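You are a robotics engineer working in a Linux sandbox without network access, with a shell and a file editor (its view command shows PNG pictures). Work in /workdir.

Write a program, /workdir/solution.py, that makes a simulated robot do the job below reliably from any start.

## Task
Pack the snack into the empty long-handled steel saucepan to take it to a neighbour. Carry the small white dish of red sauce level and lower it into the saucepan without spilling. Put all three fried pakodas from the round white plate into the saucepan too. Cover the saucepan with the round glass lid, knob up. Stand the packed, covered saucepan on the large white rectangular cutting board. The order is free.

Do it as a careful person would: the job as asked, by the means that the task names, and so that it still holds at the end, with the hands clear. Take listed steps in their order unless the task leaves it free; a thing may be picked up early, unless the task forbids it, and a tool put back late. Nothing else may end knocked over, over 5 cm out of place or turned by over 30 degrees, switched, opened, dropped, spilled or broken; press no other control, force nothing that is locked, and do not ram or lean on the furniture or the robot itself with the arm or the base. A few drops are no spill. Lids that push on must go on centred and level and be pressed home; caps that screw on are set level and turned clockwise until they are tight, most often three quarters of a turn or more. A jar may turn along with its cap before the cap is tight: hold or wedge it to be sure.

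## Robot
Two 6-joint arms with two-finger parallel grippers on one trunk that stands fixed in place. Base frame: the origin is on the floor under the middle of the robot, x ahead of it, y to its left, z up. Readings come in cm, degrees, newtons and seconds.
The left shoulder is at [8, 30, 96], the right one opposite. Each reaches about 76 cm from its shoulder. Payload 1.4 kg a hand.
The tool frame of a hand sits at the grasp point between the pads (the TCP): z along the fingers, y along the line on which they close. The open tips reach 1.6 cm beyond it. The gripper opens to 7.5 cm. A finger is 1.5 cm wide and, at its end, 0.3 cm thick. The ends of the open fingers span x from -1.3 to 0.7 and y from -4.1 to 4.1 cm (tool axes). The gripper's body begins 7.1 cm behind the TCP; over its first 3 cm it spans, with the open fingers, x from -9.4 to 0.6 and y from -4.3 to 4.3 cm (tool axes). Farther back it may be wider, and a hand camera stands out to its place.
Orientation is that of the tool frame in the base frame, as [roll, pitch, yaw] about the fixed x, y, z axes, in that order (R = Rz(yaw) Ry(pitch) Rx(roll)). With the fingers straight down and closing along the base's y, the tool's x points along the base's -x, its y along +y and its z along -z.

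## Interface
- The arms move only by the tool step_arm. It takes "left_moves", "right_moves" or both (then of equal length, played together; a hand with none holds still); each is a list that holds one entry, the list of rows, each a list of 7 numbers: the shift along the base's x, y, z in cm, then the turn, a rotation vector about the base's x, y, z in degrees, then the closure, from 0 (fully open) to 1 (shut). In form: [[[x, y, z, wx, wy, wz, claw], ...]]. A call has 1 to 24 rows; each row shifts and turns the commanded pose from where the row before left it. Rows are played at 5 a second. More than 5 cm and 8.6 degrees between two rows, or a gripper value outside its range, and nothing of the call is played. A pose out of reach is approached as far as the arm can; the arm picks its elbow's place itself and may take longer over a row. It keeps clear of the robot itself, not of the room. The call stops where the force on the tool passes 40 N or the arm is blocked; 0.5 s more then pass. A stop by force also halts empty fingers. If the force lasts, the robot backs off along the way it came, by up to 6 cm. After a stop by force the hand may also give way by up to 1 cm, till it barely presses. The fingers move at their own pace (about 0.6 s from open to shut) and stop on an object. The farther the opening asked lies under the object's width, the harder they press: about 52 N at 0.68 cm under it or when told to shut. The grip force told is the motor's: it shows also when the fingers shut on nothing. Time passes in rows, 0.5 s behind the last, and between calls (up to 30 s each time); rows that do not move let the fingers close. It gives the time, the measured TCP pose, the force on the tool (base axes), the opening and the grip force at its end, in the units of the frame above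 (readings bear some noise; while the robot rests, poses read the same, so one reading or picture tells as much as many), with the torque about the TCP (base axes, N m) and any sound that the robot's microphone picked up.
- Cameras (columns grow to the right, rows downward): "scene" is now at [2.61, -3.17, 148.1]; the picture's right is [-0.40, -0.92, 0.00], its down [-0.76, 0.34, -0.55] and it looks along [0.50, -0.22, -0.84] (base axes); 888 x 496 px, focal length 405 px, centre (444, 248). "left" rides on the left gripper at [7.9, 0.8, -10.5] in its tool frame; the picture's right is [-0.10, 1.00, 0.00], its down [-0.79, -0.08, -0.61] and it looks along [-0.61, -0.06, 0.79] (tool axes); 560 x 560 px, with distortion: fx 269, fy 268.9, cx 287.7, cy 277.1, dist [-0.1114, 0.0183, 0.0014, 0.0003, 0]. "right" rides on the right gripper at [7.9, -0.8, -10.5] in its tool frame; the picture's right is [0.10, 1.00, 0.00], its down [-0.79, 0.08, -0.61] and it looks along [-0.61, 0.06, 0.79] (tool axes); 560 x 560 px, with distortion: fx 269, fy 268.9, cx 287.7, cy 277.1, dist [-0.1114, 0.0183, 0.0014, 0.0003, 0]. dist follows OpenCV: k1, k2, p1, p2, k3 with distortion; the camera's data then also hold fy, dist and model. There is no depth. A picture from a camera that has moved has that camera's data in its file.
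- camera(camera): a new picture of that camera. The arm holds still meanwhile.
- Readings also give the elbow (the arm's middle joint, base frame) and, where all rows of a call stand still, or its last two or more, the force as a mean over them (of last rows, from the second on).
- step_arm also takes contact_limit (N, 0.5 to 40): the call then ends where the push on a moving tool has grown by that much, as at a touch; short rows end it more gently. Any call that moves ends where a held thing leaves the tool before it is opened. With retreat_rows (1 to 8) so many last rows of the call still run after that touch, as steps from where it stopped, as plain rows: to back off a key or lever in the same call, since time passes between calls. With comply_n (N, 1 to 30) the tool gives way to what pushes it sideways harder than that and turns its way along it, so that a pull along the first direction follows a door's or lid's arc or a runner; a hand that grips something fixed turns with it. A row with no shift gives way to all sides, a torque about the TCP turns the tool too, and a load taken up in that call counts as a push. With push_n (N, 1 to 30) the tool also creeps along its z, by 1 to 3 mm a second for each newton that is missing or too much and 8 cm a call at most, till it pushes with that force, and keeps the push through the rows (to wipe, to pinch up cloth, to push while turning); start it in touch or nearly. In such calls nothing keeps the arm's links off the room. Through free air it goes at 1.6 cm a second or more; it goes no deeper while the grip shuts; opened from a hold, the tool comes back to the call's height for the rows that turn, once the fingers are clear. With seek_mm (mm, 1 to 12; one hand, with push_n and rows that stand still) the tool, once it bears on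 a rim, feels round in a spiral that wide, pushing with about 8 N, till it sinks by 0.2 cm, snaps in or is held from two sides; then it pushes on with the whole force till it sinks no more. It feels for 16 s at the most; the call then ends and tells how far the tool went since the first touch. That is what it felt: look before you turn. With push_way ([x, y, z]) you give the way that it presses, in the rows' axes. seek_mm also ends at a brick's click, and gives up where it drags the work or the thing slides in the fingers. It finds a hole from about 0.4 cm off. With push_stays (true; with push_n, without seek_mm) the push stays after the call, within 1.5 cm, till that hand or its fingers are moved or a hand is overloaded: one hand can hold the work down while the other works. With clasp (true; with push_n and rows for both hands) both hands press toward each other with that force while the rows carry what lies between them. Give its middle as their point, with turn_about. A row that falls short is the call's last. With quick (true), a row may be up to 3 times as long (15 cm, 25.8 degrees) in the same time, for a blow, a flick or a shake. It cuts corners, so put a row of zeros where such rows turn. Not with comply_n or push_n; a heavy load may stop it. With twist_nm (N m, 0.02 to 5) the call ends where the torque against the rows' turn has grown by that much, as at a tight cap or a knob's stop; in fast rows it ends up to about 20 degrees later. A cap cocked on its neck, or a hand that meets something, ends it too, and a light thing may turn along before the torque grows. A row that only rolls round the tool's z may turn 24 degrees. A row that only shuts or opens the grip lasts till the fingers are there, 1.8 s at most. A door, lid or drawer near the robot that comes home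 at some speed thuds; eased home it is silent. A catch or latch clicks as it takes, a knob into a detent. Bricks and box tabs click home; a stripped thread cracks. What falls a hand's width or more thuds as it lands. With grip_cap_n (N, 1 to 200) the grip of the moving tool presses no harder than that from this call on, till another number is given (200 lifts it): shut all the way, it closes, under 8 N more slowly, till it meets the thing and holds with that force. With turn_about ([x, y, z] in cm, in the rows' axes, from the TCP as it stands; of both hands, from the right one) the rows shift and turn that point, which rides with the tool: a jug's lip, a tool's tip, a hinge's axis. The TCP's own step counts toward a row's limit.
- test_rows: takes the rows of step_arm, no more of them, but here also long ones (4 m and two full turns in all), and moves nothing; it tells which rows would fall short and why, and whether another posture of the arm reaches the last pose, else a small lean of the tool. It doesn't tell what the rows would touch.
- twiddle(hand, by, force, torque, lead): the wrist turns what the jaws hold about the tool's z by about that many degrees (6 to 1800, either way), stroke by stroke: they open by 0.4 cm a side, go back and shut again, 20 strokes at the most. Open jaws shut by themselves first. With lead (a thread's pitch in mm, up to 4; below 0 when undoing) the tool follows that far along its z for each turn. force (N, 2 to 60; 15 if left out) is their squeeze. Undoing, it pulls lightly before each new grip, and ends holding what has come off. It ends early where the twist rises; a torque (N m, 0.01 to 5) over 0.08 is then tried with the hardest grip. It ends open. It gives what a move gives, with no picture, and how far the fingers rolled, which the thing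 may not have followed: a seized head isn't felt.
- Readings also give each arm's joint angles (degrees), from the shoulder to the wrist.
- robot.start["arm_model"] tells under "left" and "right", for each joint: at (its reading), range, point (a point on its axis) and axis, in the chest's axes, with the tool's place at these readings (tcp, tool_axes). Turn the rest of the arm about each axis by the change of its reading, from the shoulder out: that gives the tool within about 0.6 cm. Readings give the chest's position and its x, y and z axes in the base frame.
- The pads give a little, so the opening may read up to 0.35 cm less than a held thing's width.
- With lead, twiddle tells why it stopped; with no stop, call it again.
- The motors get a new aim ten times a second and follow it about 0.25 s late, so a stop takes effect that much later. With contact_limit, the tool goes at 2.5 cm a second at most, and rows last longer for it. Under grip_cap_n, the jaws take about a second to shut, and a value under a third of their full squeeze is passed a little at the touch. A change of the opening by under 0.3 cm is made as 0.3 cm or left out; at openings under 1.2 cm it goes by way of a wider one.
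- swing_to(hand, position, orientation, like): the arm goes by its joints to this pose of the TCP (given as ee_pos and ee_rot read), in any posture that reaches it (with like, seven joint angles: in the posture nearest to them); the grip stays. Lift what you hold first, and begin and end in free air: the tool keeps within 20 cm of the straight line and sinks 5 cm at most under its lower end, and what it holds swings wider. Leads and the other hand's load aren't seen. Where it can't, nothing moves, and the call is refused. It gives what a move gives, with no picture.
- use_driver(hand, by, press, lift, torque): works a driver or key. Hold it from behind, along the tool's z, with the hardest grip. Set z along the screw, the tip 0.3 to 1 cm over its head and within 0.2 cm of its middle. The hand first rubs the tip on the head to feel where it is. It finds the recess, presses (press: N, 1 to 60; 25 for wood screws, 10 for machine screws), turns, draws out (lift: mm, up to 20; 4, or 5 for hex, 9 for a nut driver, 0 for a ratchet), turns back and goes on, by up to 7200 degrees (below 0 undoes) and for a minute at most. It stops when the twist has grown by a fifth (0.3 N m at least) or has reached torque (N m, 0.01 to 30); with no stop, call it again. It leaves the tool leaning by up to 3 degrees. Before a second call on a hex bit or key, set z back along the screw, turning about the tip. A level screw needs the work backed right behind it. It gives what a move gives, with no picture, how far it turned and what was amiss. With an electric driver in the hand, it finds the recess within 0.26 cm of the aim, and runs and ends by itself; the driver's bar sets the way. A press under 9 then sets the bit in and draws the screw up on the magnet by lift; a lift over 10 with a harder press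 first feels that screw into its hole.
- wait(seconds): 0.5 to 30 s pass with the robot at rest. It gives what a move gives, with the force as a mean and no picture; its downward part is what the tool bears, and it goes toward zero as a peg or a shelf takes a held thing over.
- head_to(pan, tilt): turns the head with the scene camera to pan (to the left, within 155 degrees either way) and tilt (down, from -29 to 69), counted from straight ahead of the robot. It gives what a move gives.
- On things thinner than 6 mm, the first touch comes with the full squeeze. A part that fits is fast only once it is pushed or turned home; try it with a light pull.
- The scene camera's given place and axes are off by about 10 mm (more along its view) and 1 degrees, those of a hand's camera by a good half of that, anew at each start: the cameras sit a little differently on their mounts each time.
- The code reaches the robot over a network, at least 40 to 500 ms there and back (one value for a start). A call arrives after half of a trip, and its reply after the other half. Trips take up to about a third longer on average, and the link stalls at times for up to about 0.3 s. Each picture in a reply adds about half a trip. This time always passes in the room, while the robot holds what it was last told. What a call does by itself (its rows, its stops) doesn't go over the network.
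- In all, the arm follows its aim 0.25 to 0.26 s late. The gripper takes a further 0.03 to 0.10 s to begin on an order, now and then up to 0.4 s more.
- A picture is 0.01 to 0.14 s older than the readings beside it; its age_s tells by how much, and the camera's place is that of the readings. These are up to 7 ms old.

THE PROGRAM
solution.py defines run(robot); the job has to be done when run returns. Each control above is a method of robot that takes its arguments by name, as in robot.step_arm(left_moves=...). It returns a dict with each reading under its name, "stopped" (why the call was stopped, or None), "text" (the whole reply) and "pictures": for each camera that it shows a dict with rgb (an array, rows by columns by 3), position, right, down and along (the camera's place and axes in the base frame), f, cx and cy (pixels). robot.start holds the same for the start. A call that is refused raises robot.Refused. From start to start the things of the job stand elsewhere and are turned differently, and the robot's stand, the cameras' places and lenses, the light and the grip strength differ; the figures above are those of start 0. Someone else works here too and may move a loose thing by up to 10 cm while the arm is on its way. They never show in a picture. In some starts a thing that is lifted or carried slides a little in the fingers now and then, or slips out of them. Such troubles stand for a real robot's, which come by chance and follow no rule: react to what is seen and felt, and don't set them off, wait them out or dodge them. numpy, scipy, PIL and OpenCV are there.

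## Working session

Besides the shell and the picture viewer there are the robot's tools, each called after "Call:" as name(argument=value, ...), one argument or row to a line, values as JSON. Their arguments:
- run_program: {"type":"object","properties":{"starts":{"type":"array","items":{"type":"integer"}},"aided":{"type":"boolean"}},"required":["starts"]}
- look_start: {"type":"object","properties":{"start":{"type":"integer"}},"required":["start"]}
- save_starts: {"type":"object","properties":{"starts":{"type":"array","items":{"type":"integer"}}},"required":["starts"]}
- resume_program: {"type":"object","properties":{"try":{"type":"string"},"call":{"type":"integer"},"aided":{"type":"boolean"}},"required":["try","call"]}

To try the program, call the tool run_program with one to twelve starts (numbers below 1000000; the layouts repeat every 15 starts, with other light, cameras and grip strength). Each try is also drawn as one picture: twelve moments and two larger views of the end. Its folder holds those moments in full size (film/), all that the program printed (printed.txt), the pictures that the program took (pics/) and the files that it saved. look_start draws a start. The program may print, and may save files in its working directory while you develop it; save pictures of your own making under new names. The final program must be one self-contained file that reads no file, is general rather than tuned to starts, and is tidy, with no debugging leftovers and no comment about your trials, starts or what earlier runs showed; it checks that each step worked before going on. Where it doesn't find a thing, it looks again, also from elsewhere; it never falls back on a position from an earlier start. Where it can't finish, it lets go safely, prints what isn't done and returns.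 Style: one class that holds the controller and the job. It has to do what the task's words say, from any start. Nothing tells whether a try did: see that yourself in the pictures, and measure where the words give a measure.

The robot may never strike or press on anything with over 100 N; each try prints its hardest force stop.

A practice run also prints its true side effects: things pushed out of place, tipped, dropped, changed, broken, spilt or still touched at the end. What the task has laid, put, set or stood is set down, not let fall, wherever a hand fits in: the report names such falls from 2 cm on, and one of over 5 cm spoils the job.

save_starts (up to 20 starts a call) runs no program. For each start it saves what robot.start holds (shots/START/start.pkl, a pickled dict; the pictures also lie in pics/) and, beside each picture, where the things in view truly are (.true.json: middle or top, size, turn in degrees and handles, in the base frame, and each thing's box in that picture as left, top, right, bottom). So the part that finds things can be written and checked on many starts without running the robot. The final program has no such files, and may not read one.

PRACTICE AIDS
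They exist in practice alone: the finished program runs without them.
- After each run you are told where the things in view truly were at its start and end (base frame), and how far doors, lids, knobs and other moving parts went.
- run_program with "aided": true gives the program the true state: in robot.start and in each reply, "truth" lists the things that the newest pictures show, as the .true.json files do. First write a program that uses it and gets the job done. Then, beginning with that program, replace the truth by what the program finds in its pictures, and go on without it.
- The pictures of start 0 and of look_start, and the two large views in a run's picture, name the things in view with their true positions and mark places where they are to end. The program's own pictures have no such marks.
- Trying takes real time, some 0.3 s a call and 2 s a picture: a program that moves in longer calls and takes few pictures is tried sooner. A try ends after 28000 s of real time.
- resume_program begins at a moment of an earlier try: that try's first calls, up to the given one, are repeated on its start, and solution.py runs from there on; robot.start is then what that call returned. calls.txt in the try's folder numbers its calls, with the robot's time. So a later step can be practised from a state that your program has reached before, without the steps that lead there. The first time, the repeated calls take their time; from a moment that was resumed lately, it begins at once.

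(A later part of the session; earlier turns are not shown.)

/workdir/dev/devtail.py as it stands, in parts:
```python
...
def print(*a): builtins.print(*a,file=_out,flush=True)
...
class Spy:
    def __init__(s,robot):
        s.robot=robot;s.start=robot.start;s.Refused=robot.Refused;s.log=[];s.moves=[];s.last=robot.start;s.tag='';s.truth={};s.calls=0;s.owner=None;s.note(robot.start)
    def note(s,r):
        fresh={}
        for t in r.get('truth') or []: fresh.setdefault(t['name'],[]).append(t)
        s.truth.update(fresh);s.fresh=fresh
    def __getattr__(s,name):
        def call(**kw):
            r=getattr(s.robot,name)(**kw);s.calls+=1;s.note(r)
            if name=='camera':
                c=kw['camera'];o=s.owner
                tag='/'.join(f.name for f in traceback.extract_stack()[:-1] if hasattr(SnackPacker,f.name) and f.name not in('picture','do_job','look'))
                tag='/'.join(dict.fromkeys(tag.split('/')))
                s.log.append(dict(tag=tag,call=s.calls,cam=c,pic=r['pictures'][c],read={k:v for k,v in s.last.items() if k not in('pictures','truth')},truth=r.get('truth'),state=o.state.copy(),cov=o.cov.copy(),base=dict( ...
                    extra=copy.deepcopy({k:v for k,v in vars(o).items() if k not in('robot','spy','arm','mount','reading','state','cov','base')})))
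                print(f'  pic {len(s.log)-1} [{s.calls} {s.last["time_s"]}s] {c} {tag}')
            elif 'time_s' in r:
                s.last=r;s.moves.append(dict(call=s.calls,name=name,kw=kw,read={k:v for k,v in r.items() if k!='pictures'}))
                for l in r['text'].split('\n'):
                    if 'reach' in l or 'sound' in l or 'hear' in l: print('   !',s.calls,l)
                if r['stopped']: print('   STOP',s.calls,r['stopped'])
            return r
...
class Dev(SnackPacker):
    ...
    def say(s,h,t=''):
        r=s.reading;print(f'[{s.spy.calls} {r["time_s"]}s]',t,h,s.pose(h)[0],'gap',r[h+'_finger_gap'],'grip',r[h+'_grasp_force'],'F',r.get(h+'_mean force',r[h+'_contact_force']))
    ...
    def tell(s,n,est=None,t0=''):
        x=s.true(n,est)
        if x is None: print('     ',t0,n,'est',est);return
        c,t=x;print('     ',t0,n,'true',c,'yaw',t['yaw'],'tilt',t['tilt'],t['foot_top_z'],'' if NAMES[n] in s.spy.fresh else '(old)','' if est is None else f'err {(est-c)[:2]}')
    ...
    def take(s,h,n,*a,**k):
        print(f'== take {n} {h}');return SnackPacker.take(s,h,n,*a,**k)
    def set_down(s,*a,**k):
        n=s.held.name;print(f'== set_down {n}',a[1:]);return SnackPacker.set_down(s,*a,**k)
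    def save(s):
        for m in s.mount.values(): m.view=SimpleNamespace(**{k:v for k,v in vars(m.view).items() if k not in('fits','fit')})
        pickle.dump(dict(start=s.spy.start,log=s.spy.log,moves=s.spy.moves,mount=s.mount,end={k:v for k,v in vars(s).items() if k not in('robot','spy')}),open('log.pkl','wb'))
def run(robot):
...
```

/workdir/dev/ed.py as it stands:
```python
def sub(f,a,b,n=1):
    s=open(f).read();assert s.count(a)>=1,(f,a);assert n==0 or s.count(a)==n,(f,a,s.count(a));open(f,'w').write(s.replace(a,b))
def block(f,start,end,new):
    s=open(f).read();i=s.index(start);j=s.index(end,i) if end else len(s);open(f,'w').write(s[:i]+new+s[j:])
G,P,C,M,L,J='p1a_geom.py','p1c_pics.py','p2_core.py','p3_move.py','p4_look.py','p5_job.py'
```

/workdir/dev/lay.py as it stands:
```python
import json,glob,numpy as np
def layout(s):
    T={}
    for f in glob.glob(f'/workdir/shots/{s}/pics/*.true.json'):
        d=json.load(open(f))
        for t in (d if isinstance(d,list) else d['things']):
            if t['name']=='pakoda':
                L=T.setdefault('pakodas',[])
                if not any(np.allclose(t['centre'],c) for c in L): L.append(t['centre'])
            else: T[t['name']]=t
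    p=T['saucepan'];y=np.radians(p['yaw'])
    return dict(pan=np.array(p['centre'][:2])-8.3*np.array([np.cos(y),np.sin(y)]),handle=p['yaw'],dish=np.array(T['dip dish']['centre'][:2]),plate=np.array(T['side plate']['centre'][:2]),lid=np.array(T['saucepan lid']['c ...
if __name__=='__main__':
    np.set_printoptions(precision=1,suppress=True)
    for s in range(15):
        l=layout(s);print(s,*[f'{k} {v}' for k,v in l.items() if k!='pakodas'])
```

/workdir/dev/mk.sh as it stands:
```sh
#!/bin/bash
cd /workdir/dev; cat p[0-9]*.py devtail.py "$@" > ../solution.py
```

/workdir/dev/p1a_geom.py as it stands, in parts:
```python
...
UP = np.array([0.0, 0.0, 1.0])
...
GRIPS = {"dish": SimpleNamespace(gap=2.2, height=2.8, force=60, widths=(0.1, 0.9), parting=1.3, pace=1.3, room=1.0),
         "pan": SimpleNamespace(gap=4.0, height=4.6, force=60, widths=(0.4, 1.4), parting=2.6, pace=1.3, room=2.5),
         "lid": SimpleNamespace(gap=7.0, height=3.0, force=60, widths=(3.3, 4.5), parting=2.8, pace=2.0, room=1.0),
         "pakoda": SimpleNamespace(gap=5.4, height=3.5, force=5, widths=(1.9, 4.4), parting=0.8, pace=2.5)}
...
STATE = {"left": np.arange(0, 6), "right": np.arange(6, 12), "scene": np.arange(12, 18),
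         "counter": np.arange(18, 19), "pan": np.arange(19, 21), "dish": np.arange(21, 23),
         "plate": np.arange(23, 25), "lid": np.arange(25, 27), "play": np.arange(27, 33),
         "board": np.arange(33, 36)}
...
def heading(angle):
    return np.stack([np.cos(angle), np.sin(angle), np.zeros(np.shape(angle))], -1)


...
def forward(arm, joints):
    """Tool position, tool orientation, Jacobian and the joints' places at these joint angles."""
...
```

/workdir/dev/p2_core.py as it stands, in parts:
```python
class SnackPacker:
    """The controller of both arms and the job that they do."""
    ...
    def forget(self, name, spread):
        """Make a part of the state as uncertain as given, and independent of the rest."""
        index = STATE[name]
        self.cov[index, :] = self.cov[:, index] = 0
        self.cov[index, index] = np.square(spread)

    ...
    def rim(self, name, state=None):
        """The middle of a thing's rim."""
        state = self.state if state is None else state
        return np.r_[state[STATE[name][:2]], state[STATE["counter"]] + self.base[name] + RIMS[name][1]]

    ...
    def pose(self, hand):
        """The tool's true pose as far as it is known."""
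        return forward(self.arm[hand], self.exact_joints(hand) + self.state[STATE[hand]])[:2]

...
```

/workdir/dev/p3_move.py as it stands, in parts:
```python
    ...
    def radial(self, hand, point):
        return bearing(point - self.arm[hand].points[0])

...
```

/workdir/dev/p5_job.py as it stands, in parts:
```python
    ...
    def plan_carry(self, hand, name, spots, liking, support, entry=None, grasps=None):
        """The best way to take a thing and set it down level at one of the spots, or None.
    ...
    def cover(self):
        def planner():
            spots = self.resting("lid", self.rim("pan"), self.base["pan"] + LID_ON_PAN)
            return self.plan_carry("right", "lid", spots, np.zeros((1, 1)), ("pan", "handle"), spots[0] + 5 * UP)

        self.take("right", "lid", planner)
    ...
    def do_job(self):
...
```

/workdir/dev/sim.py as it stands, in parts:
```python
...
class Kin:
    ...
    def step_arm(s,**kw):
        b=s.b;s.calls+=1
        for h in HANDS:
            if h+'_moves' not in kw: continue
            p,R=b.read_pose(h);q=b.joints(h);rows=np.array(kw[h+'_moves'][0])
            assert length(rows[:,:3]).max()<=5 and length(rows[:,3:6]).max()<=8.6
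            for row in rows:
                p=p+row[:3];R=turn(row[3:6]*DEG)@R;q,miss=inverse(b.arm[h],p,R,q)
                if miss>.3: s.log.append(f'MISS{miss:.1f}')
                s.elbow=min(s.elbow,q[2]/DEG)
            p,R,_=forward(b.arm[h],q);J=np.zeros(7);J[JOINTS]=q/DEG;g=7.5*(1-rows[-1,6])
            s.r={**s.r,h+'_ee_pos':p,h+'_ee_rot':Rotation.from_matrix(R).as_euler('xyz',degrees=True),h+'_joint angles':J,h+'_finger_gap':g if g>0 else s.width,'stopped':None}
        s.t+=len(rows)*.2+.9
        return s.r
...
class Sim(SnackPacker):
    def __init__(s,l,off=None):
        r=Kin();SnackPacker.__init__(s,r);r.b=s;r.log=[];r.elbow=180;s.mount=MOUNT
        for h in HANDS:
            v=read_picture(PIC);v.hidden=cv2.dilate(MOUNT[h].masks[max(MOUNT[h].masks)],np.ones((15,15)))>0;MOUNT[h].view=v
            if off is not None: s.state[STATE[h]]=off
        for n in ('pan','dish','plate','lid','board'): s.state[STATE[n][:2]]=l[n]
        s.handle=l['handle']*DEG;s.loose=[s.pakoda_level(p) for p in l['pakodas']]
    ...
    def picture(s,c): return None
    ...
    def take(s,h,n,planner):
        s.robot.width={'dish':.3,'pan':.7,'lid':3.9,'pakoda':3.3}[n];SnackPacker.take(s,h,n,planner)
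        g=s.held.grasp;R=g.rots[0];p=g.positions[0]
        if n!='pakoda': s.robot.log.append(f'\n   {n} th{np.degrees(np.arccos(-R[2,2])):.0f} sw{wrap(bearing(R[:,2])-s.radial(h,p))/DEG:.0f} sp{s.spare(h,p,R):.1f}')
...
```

```bash
cd /workdir/dev; python3 - <<'EOF'
from ed import *
sub('sim.py',"p,R,_=forward(b.arm[h],q)","p,R=forward(b.arm[h],q)[:2]")
sub('sim.py',"s.state[STATE[n][:2]]=l[n]","s.state[STATE[n][:2]]=l[n];s.forget(n,.3)")
EOF
python3 sim.py "[0,2,8]" & python3 sim.py "[4,13,14]" > /tmp/b.txt; wait; cat /tmp/b.txt
```

```text
0 d52.7 hd172.0 T295 calls117 elbow40 cpu36 
   pan th51 sw20 sp10.0 -> [45.1  0. ] d47.7 hd-156 room3.5 sp4.8 sc-0.3 
   pak-> r3.8@-120 room0.9 sp1.4 sc4.0 
   pak-> r4.5@-60 room-0.6 sp0.9 sc2.8 
   pak-> r4.5@-15 room-0.2 sp3.4 sc-0.7 
   dish th42 sw-5 sp2.3 -> [51.5 21.3] d44.3 hd-156 room2.8 sp10.6 sc0.0 
   dish th28 sw25 sp8.3 -> r3.1@85 room0.4 sp0.3 sc-1.3 
   pan th51 sw-28 sp8.6 -> [ 69.2 -29.6] d61.2 hd-124 room3.5 sp2.8 sc-0.5 
   lid th61 sw0 sp0.8 -> r0.0@-0 room3.3 sp0.8 sc-0.0
2 d50.1 hd-101.0 T265 calls104 elbow17 cpu29 
   pak-> r3.8@-112 room0.6 sp1.8 sc3.5 
   pak-> r4.5@-53 room-0.3 sp2.2 sc2.1 
   pak-> r4.5@-15 room-0.4 sp3.4 sc-3.4 
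   dish th45 sw-4 sp0.9 -> [56.5 26.3] d48.6 hd-101 room2.8 sp10.5 sc0.0 
   dish th33 sw20 sp7.2 -> r3.1@85 room0.3 sp0.6 sc-1.9 
   pan th51 sw-18 sp7.8 -> [ 72.8 -26.1] d64.9 hd-101 room3.5 sp0.7 sc-7.7 
   lid th64 sw0 sp3.9 -> r0.0@-3 room3.1 sp-1.2 sc-6.3
8 d52.4 hd0.0 T293 calls116 elbow40 cpu35 
   pan th51 sw19 sp10.1 -> [45.2  0. ] d47.8 hd-48 room3.5 sp7.0 sc-0.2 
   pak-> r3.8@-120 room0.9 sp1.4 sc4.0 
   pak-> r4.5@-60 room-0.6 sp0.9 sc2.8 
   pak-> r4.5@-15 room-0.2 sp3.4 sc-0.7 
   dish th48 sw-18 sp2.2 -> [51.5 21.3] d44.3 hd-48 room2.7 sp7.0 sc0.0 
   dish th28 sw25 sp8.3 -> r3.1@85 room0.4 sp0.3 sc-1.4 
   pan th51 sw-19 sp10.2 -> [ 69.2 -29.6] d61.2 hd-72 room3.5 sp1.8 sc-0.4 
   lid th61 sw0 sp1.4 -> r0.0@-0 room3.3 sp0.8 sc-0.0
4 d52.5 hd0.0 T271 calls105 elbow42 cpu36 
   pan th51 sw21 sp7.4 -> [39.1 -6. ] d47.6 hd-56 room3.5 sp4.5 sc-0.3 
   pak-> r3.8@120 room0.9 sp1.7 sc4.0 
   pak-> r4.5@60 room-0.6 sp1.0 sc2.7 
   pak-> r4.5@15 room-0.2 sp3.4 sc-0.7 
   dish th33 sw1 sp1.5 -> r3.1@-95 room0.4 sp1.4 sc-1.8 
   pan th51 sw-21 sp7.2 -> [ 64.9 -36.1] d57.2 hd-72 room3.5 sp7.0 sc-0.0 
   lid th61 sw-40 sp0.9 -> r0.0@6 room3.3 sp1.0 sc-0.0
13 d51.2 hd176.0 T293 calls116 elbow43 cpu36 
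   pan th51 sw19 sp10.2 -> [45.1  0. ] d47.7 hd-152 room3.5 sp3.9 sc-0.2 
   pak-> r3.8@-120 room0.9 sp1.4 sc4.0 
   pak-> r4.5@-60 room-0.6 sp0.9 sc2.7 
   pak-> r4.5@-15 room-0.2 sp3.4 sc-0.7 
   dish th45 sw17 sp1.5 -> [51.5 26.3] d43.6 hd-152 room2.8 sp7.7 sc0.0 
   dish th28 sw25 sp8.4 -> r3.1@85 room0.4 sp0.6 sc-1.2 
   pan th51 sw-19 sp10.2 -> [ 69.2 -27.6] d61.2 hd-128 room3.5 sp2.7 sc-0.5 
   lid th61 sw-30 sp1.6 -> r0.0@-2 room3.3 sp0.7 sc-0.1
14 d52.1 hd150.0 T294 calls115 elbow38 cpu35 
   pan th51 sw20 sp9.9 -> [44.2 -2. ] d48.3 hd-162 room3.5 sp0.7 sc-0.3 
   pak-> r3.8@120 room0.9 sp1.0 sc4.0 
   pak-> r4.5@60 room-0.6 sp0.7 sc2.7 
   pak-> r4.5@15 room-0.2 sp3.4 sc-0.7 
   dish th51 sw29 sp1.8 -> [51.5 26.3] d43.6 hd-162 room2.6 sp5.2 sc0.0 
   dish th31 sw-23 sp9.4 -> r3.1@-85 room0.4 sp0.7 sc-1.5 
   pan th51 sw19 sp10.1 -> [ 69.2 -27.6] d61.2 hd126 room3.5 sp4.2 sc-0.5 
   lid th61 sw-40 sp2.6 -> r0.0@-2 room3.3 sp0.7 sc-0.1
```

```bash
cd /workdir; stat -c '%y %n' runs/00[3456]*/out.txt dev/e[1-7].py | sort | cut -c12-19,36-; for d in runs/004* runs/005*; do echo $d $(tail -1 $d/calls.txt | cut -c1-60); done
```

```text
08:10:35 dev/e1.py
08:25:23 dev/e2.py
08:27:22 runs/005_start8/out.txt
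08:27:29 runs/005_start0/out.txt
08:27:31 runs/005_start7/out.txt
08:27:32 runs/005_start2/out.txt
08:41:54 dev/e3.py
08:45:12 runs/006_start5/out.txt
08:52:46 dev/e4.py
09:07:57 dev/e5.py
09:17:09 dev/e6.py
09:24:02 dev/e7.py
runs/004_start0 22 32.2 s camera
runs/004_start14 59 103.1 s camera
runs/004_start2 22 37.3 s camera
runs/004_start5 22 35.4 s camera
runs/004_start7 22 34.7 s camera
runs/004_start8 22 35.6 s camera
runs/005_start0 55 94.1 s camera
runs/005_start2 55 108.6 s camera
runs/005_start7 55 101.0 s camera
runs/005_start8 55 104.4 s camera
```

```bash
cd /workdir/dev; python3 - <<'EOF'
from ed import *
sub(J,'''            return self.plan_carry("right", "lid", spots, np.zeros((1, 1)), ("pan", "handle"), spots[0] + 5 * UP)
''','''            entry = spots[0] + 5 * UP - 1.5 * heading(self.radial("right", spots[0]))
            return self.plan_carry("right", "lid", spots, np.zeros((1, 1)), ("pan", "handle"), entry)
''')
D='devtail.py'
sub(D,"r=getattr(s.robot,name)(**kw);s.calls+=1;s.note(r)","t0=time.time();r=getattr(s.robot,name)(**kw);s.calls+=1;s.note(r);s.wall.append((name,time.time()-t0,r.get('time_s')))")
sub(D,"s.moves=[];","s.moves=[];s.wall=[];")
sub(D,"moves=s.spy.moves,","moves=s.spy.moves,wall=s.spy.wall,")
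sub(D,"        print(f'== take {n} {h}');return SnackPacker.take(s,h,n,*a,**k)\n","""        print(f'== take {n} {h}');s.before_take(n);SnackPacker.take(s,h,n,*a,**k)
        if n in s.SNAP: s.picture(h)
    SNAP=()
    def before_take(s,n): pass
    def land(s,p,R):
        r=SnackPacker.land(s,p,R);s.say(s.held.hand,f'landed {r:.2f} {(s.pose(s.held.hand)[0]-p)}');s.tell(s.held.name);return r
    def let_go(s):
        n,h=s.held.name,s.held.hand;SnackPacker.let_go(s);s.tell(n,s.pose(h)[0] if n=='pakoda' else s.rim(n),'let go')
""")
EOF
cat > e9.py <<'EOF'
def main(b):
    Dev.SNAP=('pakoda','dish')
    def bt(n):
        if n=='pakoda': GRIPS[n].force=(5,12,30)[min(len(b.packed),2)]
    b.before_take=bt
    b.do_job()
EOF
./mk.sh e9.py; python3 sim.py "[2]" | head -1
```

```text
2 d50.1 hd-101.0 T265 calls104 elbow37 cpu29 
```

Call:
run_program(
  starts=[0,1,2,5,8,9,13,14],
  aided=true,
)

```text
start 0: the program crashed; ended at 477 s after 247 calls; force stops 0; side effects: none; picture: runs/012_start0/film.png
truly, at the start (base frame, cm): dip dish middle [62.0, 4.0, 88.5], turned -90.0 degrees; saucepan middle [37.2, -6.0, 91.9], turned 172.0 degrees; pakoda middle [49.0, 25.3, 88.9], turned -90.0 degrees; pakoda middle [49.0, 17.3, 88.8], turned -90.0 degrees; pakoda middle [55.5, 21.3, 88.9], turned -90.0 degrees; saucepan lid middle [45.6, -46.4, 89.9], turned -20.0 degrees; board top [72.0, -25.1, 88.1], turned -90.0 degrees; side plate middle [51.5, 21.3, 88.0], turned -90.0 degrees; top drawer middle [60.2, -17.0, 75.2], slid to 0.0 (shut 0.0, open 47.5); plastic board middle [72.0, -25.1, 87.5], turned -90.0 degrees; second drawer middle [60.2, -17.0, 61.4], slid to 0.0 (shut 0.0, open 47.5)
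truly, at the end (base frame, cm): dip dish middle [46.4, -10.1, 89.0], turned -123.0 degrees; saucepan middle [39.3, -8.3, 91.9], turned -168.0 degrees; pakoda middle [49.7, -4.1, 88.8], turned -67.0 degrees; pakoda middle [51.9, -7.8, 88.7], turned -178.0 degrees; pakoda middle [52.1, -11.3, 88.6], turned 70.0 degrees; saucepan lid middle [45.6, -46.4, 89.9], turned -20.0 degrees; board top [72.0, -25.1, 88.1], turned -90.0 degrees
truly, parts that move: top drawer slides from 0 (shut) to 475 (open) mm: 0 at the start, 0 to 0 on the way, 0 at the end; second drawer slides from 0 (shut) to 475 (open) mm: 0 at the start, 0 to 0 on the way, 0 at the end; kitchen scale tare button slides from 0 (shut) to 2 (open) mm: -0 at the start, -0 to -0 on the way, -0 at the end
Traceback (most recent call last):
  File "solution.py", line 1549, in run
    print('END',b.reading['time_s'],'calls',b.spy.calls,'pics',len(b.spy.log),'cpu',time.process_time()-t);b.save()
                                                                                                           ~~~~~~^^
  File "solution.py", line 1543, in save
    pickle.dump(dict(start=s.spy.start,log=s.spy.log,moves=s.spy.moves,wall=s.spy.wall,mount=s.mount,end={k:v for k,v in vars(s).items() if k not in('robot','spy')}),open('log.pkl','wb'))
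    ~~~~~~~~~~~^^^^^^^^^^^^^^^^^^^^^^^^^^^^^^^^^^^^^^^^^^^^^^^^^^^^^^^^^^^^^^^^^^^^^^^^^^^^^^^^^^^^^^^^^^^^^^^^^^^^^^^^^^^^^^^^^^^^^^^^^^^^^^^^^^^^^^^^^^^^^^^^^^^^^^^^^^^^^^^^^^^^^^^^^^^^
AttributeError: Can't get local object 'main.<locals>.bt'

start 1: the program crashed; ended at 0 s after 0 calls; force stops 0; side effects: none; picture: runs/012_start1/film.png
truly, at the start (base frame, cm): dip dish middle [62.0, -1.0, 88.5], turned -90.0 degrees; saucepan middle [37.7, -16.5, 91.9], turned -175.0 degrees; pakoda middle [49.0, 20.3, 88.9], turned -90.0 degrees; pakoda middle [49.0, 12.3, 88.8], turned -90.0 degrees; pakoda middle [55.5, 16.3, 88.9], turned -90.0 degrees; saucepan lid middle [44.5, -49.5, 89.9], turned 65.0 degrees; board top [72.0, -30.1, 88.1], turned -90.0 degrees; side plate middle [51.5, 16.3, 88.0], turned -90.0 degrees; top drawer middle [60.2, -22.0, 75.2], slid to 0.0 (shut 0.0, open 47.5); second drawer middle [60.2, -22.0, 61.4], slid to 0.0 (shut 0.0, open 47.5); plastic board middle [72.0, -30.1, 87.5], turned -90.0 degrees
truly, at the end (base frame, cm): dip dish middle [62.0, -1.0, 88.5], turned -90.0 degrees; saucepan middle [37.7, -16.5, 91.9], turned -175.0 degrees; pakoda middle [49.0, 20.3, 88.9], turned -90.0 degrees; pakoda middle [49.0, 12.3, 88.8], turned -90.0 degrees; pakoda middle [55.5, 16.3, 88.9], turned -90.0 degrees; saucepan lid middle [44.5, -49.5, 89.9], turned 65.0 degrees; board top [72.0, -30.1, 88.1], turned -90.0 degrees; side plate middle [51.5, 16.3, 88.0], turned -90.0 degrees; top drawer middle [60.2, -22.0, 75.2], slid to 0.0 (shut 0.0, open 47.5); second drawer middle [60.2, -22.0, 61.4], slid to 0.0 (shut 0.0, open 47.5); plastic board middle [72.0, -30.1, 87.5], turned -90.0 degrees
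truly, parts that move: top drawer slides from 0 (shut) to 475 (open) mm: 0 at the start, 0 to 0 on the way, 0 at the end; second drawer slides from 0 (shut) to 475 (open) mm: 0 at the start, 0 to 0 on the way, 0 at the end
EXC
Traceback (most recent call last):
  File "solution.py", line 1549, in run
    print('END',b.reading['time_s'],'calls',b.spy.calls,'pics',len(b.spy.log),'cpu',time.process_time()-t);b.save()
                                                                                                           ~~~~~~^^
  File "solution.py", line 1543, in save
    pickle.dump(dict(start=s.spy.start,log=s.spy.log,moves=s.spy.moves,wall=s.spy.wall,mount=s.mount,end={k:v for k,v in vars(s).items() if k not in('robot','spy')}),open('log.pkl','wb'))
    ~~~~~~~~~~~^^^^^^^^^^^^^^^^^^^^^^^^^^^^^^^^^^^^^^^^^^^^^^^^^^^^^^^^^^^^^^^^^^^^^^^^^^^^^^^^^^^^^^^^^^^^^^^^^^^^^^^^^^^^^^^^^^^^^^^^^^^^^^^^^^^^^^^^^^^^^^^^^^^^^^^^^^^^^^^^^^^^^^^^^^^^
AttributeError: Can't get local object 'main.<locals>.bt'

start 2: the program crashed; ended at 0 s after 0 calls; force stops 0; side effects: none; picture: runs/012_start2/film.png
truly, at the start (base frame, cm): dip dish middle [67.0, 9.0, 88.5], turned -90.0 degrees; saucepan middle [48.5, -5.3, 91.9], turned -101.0 degrees; pakoda middle [54.0, 30.3, 88.9], turned -90.0 degrees; pakoda middle [54.0, 22.3, 88.8], turned -90.0 degrees; pakoda middle [60.5, 26.3, 88.9], turned -90.0 degrees; saucepan lid middle [51.0, -45.1, 89.9], turned -86.0 degrees; board top [77.0, -20.1, 88.1], turned -90.0 degrees; side plate middle [56.5, 26.3, 88.0], turned -90.0 degrees; top drawer middle [65.2, -12.0, 75.2], slid to 0.0 (shut 0.0, open 47.5); plastic board middle [77.0, -20.1, 87.5], turned -90.0 degrees; second drawer middle [65.2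, -12.0, 61.4], slid to 0.0 (shut 0.0, open 47.5)
truly, at the end (base frame, cm): dip dish middle [67.0, 9.0, 88.5], turned -90.0 degrees; saucepan middle [48.5, -5.3, 91.9], turned -101.0 degrees; pakoda middle [54.0, 30.3, 88.9], turned -90.0 degrees; pakoda middle [54.0, 22.3, 88.8], turned -90.0 degrees; pakoda middle [60.5, 26.3, 88.9], turned -90.0 degrees; saucepan lid middle [51.0, -45.1, 89.9], turned -86.0 degrees; board top [77.0, -20.1, 88.1], turned -90.0 degrees; side plate middle [56.5, 26.3, 88.0], turned -90.0 degrees; top drawer middle [65.2, -12.0, 75.2], slid to 0.0 (shut 0.0, open 47.5); plastic board middle [77.0, -20.1, 87.5], turned -90.0 degrees; second drawer middle [65.2, -12.0, 61.4], slid to 0.0 (shut 0.0, open 47.5)
truly, parts that move: top drawer slides from 0 (shut) to 475 (open) mm: 0 at the start, 0 to 0 on the way, 0 at the end; second drawer slides from 0 (shut) to 475 (open) mm: 0 at the start, 0 to 0 on the way, 0 at the end
EXC
Traceback (most recent call last):
  File "solution.py", line 1549, in run
    print('END',b.reading['time_s'],'calls',b.spy.calls,'pics',len(b.spy.log),'cpu',time.process_time()-t);b.save()
                                                                                                           ~~~~~~^^
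  File "solution.py", line 1543, in save
    pickle.dump(dict(start=s.spy.start,log=s.spy.log,moves=s.spy.moves,wall=s.spy.wall,mount=s.mount,end={k:v for k,v in vars(s).items() if k not in('robot','spy')}),open('log.pkl','wb'))
    ~~~~~~~~~~~^^^^^^^^^^^^^^^^^^^^^^^^^^^^^^^^^^^^^^^^^^^^^^^^^^^^^^^^^^^^^^^^^^^^^^^^^^^^^^^^^^^^^^^^^^^^^^^^^^^^^^^^^^^^^^^^^^^^^^^^^^^^^^^^^^^^^^^^^^^^^^^^^^^^^^^^^^^^^^^^^^^^^^^^^^^^
AttributeError: Can't get local object 'main.<locals>.bt'

start 5: the program crashed; ended at 474 s after 235 calls; force stops 0; side effects: pakoda broken; picture: runs/012_start5/film.png
truly, at the start (base frame, cm): dip dish middle [62.0, 4.0, 88.5], turned -90.0 degrees; saucepan middle [55.3, -5.0, 91.9], turned 0.0 degrees; pakoda middle [49.0, 25.3, 88.9], turned -90.0 degrees; pakoda middle [49.0, 17.3, 88.8], turned -90.0 degrees; pakoda middle [55.5, 21.3, 88.9], turned -90.0 degrees; saucepan lid middle [43.8, -36.3, 89.9], turned -167.0 degrees; board top [72.0, -25.1, 88.1], turned -90.0 degrees; side plate middle [51.5, 21.3, 88.0], turned -90.0 degrees; top drawer middle [60.2, -17.0, 75.2], slid to 0.0 (shut 0.0, open 47.5); plastic board middle [72.0, -25.1, 87.5], turned -90.0 degrees; second drawer middle [60.2, -17.0, 61.4], slid to 0.0 (shut 0.0, open 47.5)
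truly, at the end (base frame, cm): dip dish middle [69.0, -32.0, 90.1], turned 149.0 degrees; saucepan middle [71.6, -36.5, 93.0], turned -66.0 degrees; pakoda middle [70.5, -23.9, 90.3], turned -116.0 degrees; pakoda middle [72.5, -27.2, 89.8], turned -143.0 degrees; pakoda middle [62.2, -27.6, 89.8], turned -125.0 degrees; saucepan lid middle [68.2, -28.9, 99.6], turned -144.0 degrees; board top [72.0, -25.1, 88.1], turned -90.0 degrees
truly, parts that move: top drawer slides from 0 (shut) to 475 (open) mm: 0 at the start, 0 to 0 on the way, 0 at the end; second drawer slides from 0 (shut) to 475 (open) mm: 0 at the start, 0 to 0 on the way, 0 at the end; kitchen scale tare button slides from 0 (shut) to 2 (open) mm: -0 at the start, -0 to -0 on the way, -0 at the end
Traceback (most recent call last):
  File "solution.py", line 1549, in run
    print('END',b.reading['time_s'],'calls',b.spy.calls,'pics',len(b.spy.log),'cpu',time.process_time()-t);b.save()
                                                                                                           ~~~~~~^^
  File "solution.py", line 1543, in save
    pickle.dump(dict(start=s.spy.start,log=s.spy.log,moves=s.spy.moves,wall=s.spy.wall,mount=s.mount,end={k:v for k,v in vars(s).items() if k not in('robot','spy')}),open('log.pkl','wb'))
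    ~~~~~~~~~~~^^^^^^^^^^^^^^^^^^^^^^^^^^^^^^^^^^^^^^^^^^^^^^^^^^^^^^^^^^^^^^^^^^^^^^^^^^^^^^^^^^^^^^^^^^^^^^^^^^^^^^^^^^^^^^^^^^^^^^^^^^^^^^^^^^^^^^^^^^^^^^^^^^^^^^^^^^^^^^^^^^^^^^^^^^^^
AttributeError: Can't get local object 'main.<locals>.bt'

start 8: the program crashed; ended at 472 s after 231 calls; force stops 0; side effects: pakoda broken; picture: runs/012_start8/film.png
truly, at the start (base frame, cm): dip dish middle [68.4, 10.1, 88.5], turned -82.0 degrees; saucepan middle [55.3, -5.0, 91.9], turned 0.0 degrees; pakoda middle [49.0, 25.3, 88.9], turned -90.0 degrees; pakoda middle [49.0, 17.3, 88.8], turned -90.0 degrees; pakoda middle [55.5, 21.3, 88.9], turned -90.0 degrees; saucepan lid middle [45.7, -47.8, 89.9], turned 4.0 degrees; board top [72.0, -25.1, 88.1], turned -90.0 degrees; side plate middle [51.5, 21.3, 88.0], turned -90.0 degrees; top drawer middle [60.2, -17.0, 75.2], slid to 0.0 (shut 0.0, open 47.5); plastic board middle [72.0, -25.1, 87.5], turned -90.0 degrees; second drawer middle [60.2, -17.0, 61.4], slid to 0.0 (shut 0.0, open 47.5)
truly, at the end (base frame, cm): dip dish middle [65.6, -30.6, 90.1], turned -142.0 degrees; saucepan middle [71.9, -36.8, 93.0], turned -67.0 degrees; pakoda middle [74.1, -27.9, 89.9], turned 64.0 degrees; pakoda middle [71.0, -24.5, 89.8], turned 139.0 degrees; pakoda middle [72.4, -32.1, 89.8], turned -105.0 degrees; saucepan lid middle [67.8, -28.3, 100.0], turned 13.0 degrees; board top [72.0, -25.1, 88.1], turned -90.0 degrees
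truly, parts that move: top drawer slides from 0 (shut) to 475 (open) mm: 0 at the start, 0 to 0 on the way, 0 at the end; second drawer slides from 0 (shut) to 475 (open) mm: 0 at the start, 0 to 0 on the way, 0 at the end; kitchen scale tare button slides from 0 (shut) to 2 (open) mm: -0 at the start, -0 to -0 on the way, -0 at the end
Traceback (most recent call last):
  File "solution.py", line 1549, in run
    print('END',b.reading['time_s'],'calls',b.spy.calls,'pics',len(b.spy.log),'cpu',time.process_time()-t);b.save()
                                                                                                           ~~~~~~^^
  File "solution.py", line 1543, in save
    pickle.dump(dict(start=s.spy.start,log=s.spy.log,moves=s.spy.moves,wall=s.spy.wall,mount=s.mount,end={k:v for k,v in vars(s).items() if k not in('robot','spy')}),open('log.pkl','wb'))
    ~~~~~~~~~~~^^^^^^^^^^^^^^^^^^^^^^^^^^^^^^^^^^^^^^^^^^^^^^^^^^^^^^^^^^^^^^^^^^^^^^^^^^^^^^^^^^^^^^^^^^^^^^^^^^^^^^^^^^^^^^^^^^^^^^^^^^^^^^^^^^^^^^^^^^^^^^^^^^^^^^^^^^^^^^^^^^^^^^^^^^^^
AttributeError: Can't get local object 'main.<locals>.bt'

start 9: the program crashed; ended at 326 s after 146 calls; force stops 0; side effects: pakoda broken; picture: runs/012_start9/film.png
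truly, at the start (base frame, cm): dip dish middle [62.0, 4.0, 88.5], turned -90.0 degrees; saucepan middle [38.2, -8.6, 91.9], turned 178.0 degrees; pakoda middle [49.0, 25.3, 88.9], turned -90.0 degrees; pakoda middle [49.0, 17.3, 88.8], turned -90.0 degrees; pakoda middle [55.5, 21.3, 88.9], turned -90.0 degrees; saucepan lid middle [45.6, -34.1, 89.9], turned -104.0 degrees; board top [72.0, -25.1, 88.1], turned -90.0 degrees; side plate middle [51.5, 21.3, 88.0], turned -90.0 degrees; top drawer middle [60.2, -17.0, 75.2], slid to 0.0 (shut 0.0, open 47.5); plastic board middle [72.0, -25.1, 87.5], turned -90.0 degrees; second drawer middle [60.2, -17.0, 61.4], slid to 0.0 (shut 0.0, open 47.5)
truly, at the end (base frame, cm): dip dish middle [62.0, 4.0, 88.5], turned -90.0 degrees; saucepan middle [38.5, -3.6, 91.9], turned -159.0 degrees; pakoda middle [48.7, 4.2, 88.8], turned -71.0 degrees; pakoda middle [51.2, 0.5, 88.7], turned 42.0 degrees; pakoda middle [45.6, 3.7, 88.7], turned -131.0 degrees; saucepan lid middle [48.1, -43.3, 89.9], turned -103.0 degrees; board top [72.0, -25.1, 88.1], turned -90.0 degrees
truly, parts that move: top drawer slides from 0 (shut) to 475 (open) mm: 0 at the start, 0 to 0 on the way, 0 at the end; second drawer slides from 0 (shut) to 475 (open) mm: 0 at the start, 0 to 0 on the way, 0 at the end; tap spout turns from 0 (shut) to 60 (open) degrees: 0 at the start, 0 to 0 on the way, 0 at the end; kitchen scale tare button slides from 0 (shut) to 2 (open) mm: -0 at the start, -0 to -0 on the way, -0 at the end
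Traceback (most recent call last):
  File "solution.py", line 1549, in run
    print('END',b.reading['time_s'],'calls',b.spy.calls,'pics',len(b.spy.log),'cpu',time.process_time()-t);b.save()
                                                                                                           ~~~~~~^^
  File "solution.py", line 1543, in save
    pickle.dump(dict(start=s.spy.start,log=s.spy.log,moves=s.spy.moves,wall=s.spy.wall,mount=s.mount,end={k:v for k,v in vars(s).items() if k not in('robot','spy')}),open('log.pkl','wb'))
    ~~~~~~~~~~~^^^^^^^^^^^^^^^^^^^^^^^^^^^^^^^^^^^^^^^^^^^^^^^^^^^^^^^^^^^^^^^^^^^^^^^^^^^^^^^^^^^^^^^^^^^^^^^^^^^^^^^^^^^^^^^^^^^^^^^^^^^^^^^^^^^^^^^^^^^^^^^^^^^^^^^^^^^^^^^^^^^^^^^^^^^^
AttributeError: Can't get local object 'main.<locals>.bt'

start 13: the program crashed; ended at 468 s after 240 calls; force stops 0; side effects: pakoda broken; saucepan lid is still touched; picture: runs/012_start13/film.png
truly, at the start (base frame, cm): dip dish middle [68.6, 12.2, 88.5], turned -48.0 degrees; saucepan middle [38.4, -2.9, 91.9], turned 176.0 degrees; pakoda middle [49.0, 30.3, 88.9], turned -90.0 degrees; pakoda middle [49.0, 22.3, 88.8], turned -90.0 degrees; pakoda middle [55.5, 26.3, 88.9], turned -90.0 degrees; saucepan lid middle [45.6, -38.3, 89.9], turned 161.0 degrees; board top [72.0, -20.1, 88.1], turned -90.0 degrees; side plate middle [51.5, 26.3, 88.0], turned -90.0 degrees; top drawer middle [60.2, -12.0, 75.2], slid to 0.0 (shut 0.0, open 47.5); plastic board middle [72.0, -20.1, 87.5], turned -90.0 degrees; second drawer middle [60.2, -12.0, 61.4], slid to 0.0 (shut 0.0, open 47.5)
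truly, at the end (base frame, cm): dip dish middle [69.1, -31.0, 90.1], turned -48.0 degrees; saucepan middle [64.0, -34.7, 93.0], turned -126.0 degrees; pakoda middle [67.5, -22.9, 89.9], turned -84.0 degrees; pakoda middle [72.0, -23.4, 89.8], turned -152.0 degrees; pakoda middle [73.4, -26.9, 89.8], turned -77.0 degrees; saucepan lid middle [64.5, -29.1, 104.0], turned 161.0 degrees; board top [72.0, -20.1, 88.1], turned -90.0 degrees; plastic board middle [72.0, -20.1, 87.5], turned -90.0 degrees; batter bowl middle [83.0, -51.0, 91.1], turned -90.0 degrees; top drawer middle [60.2, -12.0, 75.2], slid to 0.0 (shut 0.0, open 47.5); kitchen scale tare button middle [83.4, 0.6, 88.9], slid to -0.0 (shut 0.0, open 0.2); egg middle [96.5, -12.4, 89.8], turned 150.0 degrees; egg bowl middle [98.0, -13.5, 90.4], turned -90.0 degrees; lump of batter middle [99.6, -39.6, 88.4]; egg middle [99.2, -15.4, 89.7], turned -29.0 degrees; small steel plate middle [101.5, -36.5, 87.9], turned -90.0 degrees
truly, parts that move: top drawer slides from 0 (shut) to 475 (open) mm: 0 at the start, 0 to 0 on the way, 0 at the end; second drawer slides from 0 (shut) to 475 (open) mm: 0 at the start, 0 to 0 on the way, 0 at the end; kitchen scale tare button slides from 0 (shut) to 2 (open) mm: -0 at the start, -0 to -0 on the way, -0 at the end; third drawer slides from 0 (shut) to 475 (open) mm: 0 at the start, 0 to 0 on the way, 0 at the end
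EXC
Traceback (most recent call last):
  File "solution.py", line 1549, in run
    print('END',b.reading['time_s'],'calls',b.spy.calls,'pics',len(b.spy.log),'cpu',time.process_time()-t);b.save()
                                                                                                           ~~~~~~^^
  File "solution.py", line 1543, in save
    pickle.dump(dict(start=s.spy.start,log=s.spy.log,moves=s.spy.moves,wall=s.spy.wall,mount=s.mount,end={k:v for k,v in vars(s).items() if k not in('robot','spy')}),open('log.pkl','wb'))
    ~~~~~~~~~~~^^^^^^^^^^^^^^^^^^^^^^^^^^^^^^^^^^^^^^^^^^^^^^^^^^^^^^^^^^^^^^^^^^^^^^^^^^^^^^^^^^^^^^^^^^^^^^^^^^^^^^^^^^^^^^^^^^^^^^^^^^^^^^^^^^^^^^^^^^^^^^^^^^^^^^^^^^^^^^^^^^^^^^^^^^^^
AttributeError: Can't get local object 'main.<locals>.bt'

start 14: the program crashed; ended at 473 s after 238 calls; force stops 0; side effects: pakoda broken; picture: runs/012_start14/film.png
truly, at the start (base frame, cm): dip dish middle [70.8, 15.4, 88.5], turned 86.0 degrees; saucepan middle [37.5, -2.9, 91.9], turned 150.0 degrees; pakoda middle [49.0, 30.3, 88.9], turned -90.0 degrees; pakoda middle [49.0, 22.3, 88.8], turned -90.0 degrees; pakoda middle [55.5, 26.3, 88.9], turned -90.0 degrees; saucepan lid middle [44.7, -33.7, 89.9], turned 84.0 degrees; board top [72.0, -20.1, 88.1], turned -90.0 degrees; side plate middle [51.5, 26.3, 88.0], turned -90.0 degrees; top drawer middle [60.2, -12.0, 75.2], slid to 0.0 (shut 0.0, open 47.5); plastic board middle [72.0, -20.1, 87.5], turned -90.0 degrees; second drawer middle [60.2, -12.0, 61.4], slid to 0.0 (shut 0.0, open 47.5)
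truly, at the end (base frame, cm): dip dish middle [72.3, -28.5, 90.1], turned -16.0 degrees; saucepan middle [64.2, -20.8, 93.0], turned 130.0 degrees; pakoda middle [67.3, -23.2, 89.9], turned -90.0 degrees; pakoda middle [64.9, -27.9, 89.8], turned -127.0 degrees; pakoda middle [66.3, -31.6, 89.8], turned 141.0 degrees; saucepan lid middle [69.4, -27.2, 99.6], turned 108.0 degrees; board top [72.0, -20.1, 88.1], turned -90.0 degrees
truly, parts that move: top drawer slides from 0 (shut) to 475 (open) mm: 0 at the start, 0 to 0 on the way, 0 at the end; second drawer slides from 0 (shut) to 475 (open) mm: 0 at the start, 0 to 0 on the way, 0 at the end; kitchen scale tare button slides from 0 (shut) to 2 (open) mm: -0 at the start, -0 to -0 on the way, -0 at the end; third drawer slides from 0 (shut) to 475 (open) mm: 0 at the start, 0 to 0 on the way, 0 at the end
Traceback (most recent call last):
  File "solution.py", line 1549, in run
    print('END',b.reading['time_s'],'calls',b.spy.calls,'pics',len(b.spy.log),'cpu',time.process_time()-t);b.save()
                                                                                                           ~~~~~~^^
  File "solution.py", line 1543, in save
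    pickle.dump(dict(start=s.spy.start,log=s.spy.log,moves=s.spy.moves,wall=s.spy.wall,mount=s.mount,end={k:v for k,v in vars(s).items() if k not in('robot','spy')}),open('log.pkl','wb'))
    ~~~~~~~~~~~^^^^^^^^^^^^^^^^^^^^^^^^^^^^^^^^^^^^^^^^^^^^^^^^^^^^^^^^^^^^^^^^^^^^^^^^^^^^^^^^^^^^^^^^^^^^^^^^^^^^^^^^^^^^^^^^^^^^^^^^^^^^^^^^^^^^^^^^^^^^^^^^^^^^^^^^^^^^^^^^^^^^^^^^^^^^
AttributeError: Can't get local object 'main.<locals>.bt'
```

```bash
cd /workdir; ls; ls dev; cat dev/o.sh; cat dev/mk.sh; wc -l dev/p*.py
```

```text
dev
pics
runs
shots
solution.py
start0
bak1
base.py
devtail.py
devtail_old.txt
e1.py
e2.py
e3.py
e4.py
e5.py
e6.py
e7.py
e8.py
e9.py
ed.py
errfit.py
fing.py
kin.py
known_views.pkl
lay.py
mk.sh
o.sh
off.py
old_p1.txt
old_p1_geom.txt
p1a_geom.py
p1c_old.txt
p1c_pics.py
p2_core.py
p3_move.py
p4_look.py
p5_job.py
prof.py
sim.py
t1.py
t2.py
t3.py
t4.py
t5.py
t6.py
t_arm.py
t_clear.py
t_clear2.py
t_crop.py
t_dbg.py
t_grip.py
t_head.py
t_lag.py
t_prof.py
t_prof2.py
t_sight.py
t_vis.py
true_poses.pkl
view.py
vis0.py
#!/bin/bash
# compact view of out.txt: o.sh RUN START
cat /workdir/runs/$(printf %03d $1)_start$2/out.txt | sed 's/ *true / T/; s/ yaw / y/; s/ grip / g/; s/  */ /g; s/\[ /[/g; s/pack_pakodas/pp/; s/bring_pan_near/bpn/; s/move short/ms/; s/check_place/cp/'| cut -c1-${3:-150}
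#!/bin/bash
cd /workdir/dev; cat p[0-9]*.py devtail.py "$@" > ../solution.py
  325 dev/p1a_geom.py
  217 dev/p1c_pics.py
  312 dev/p2_core.py
  181 dev/p3_move.py
  112 dev/p4_look.py
  322 dev/p5_job.py
    4 dev/prof.py
 1473 total
```

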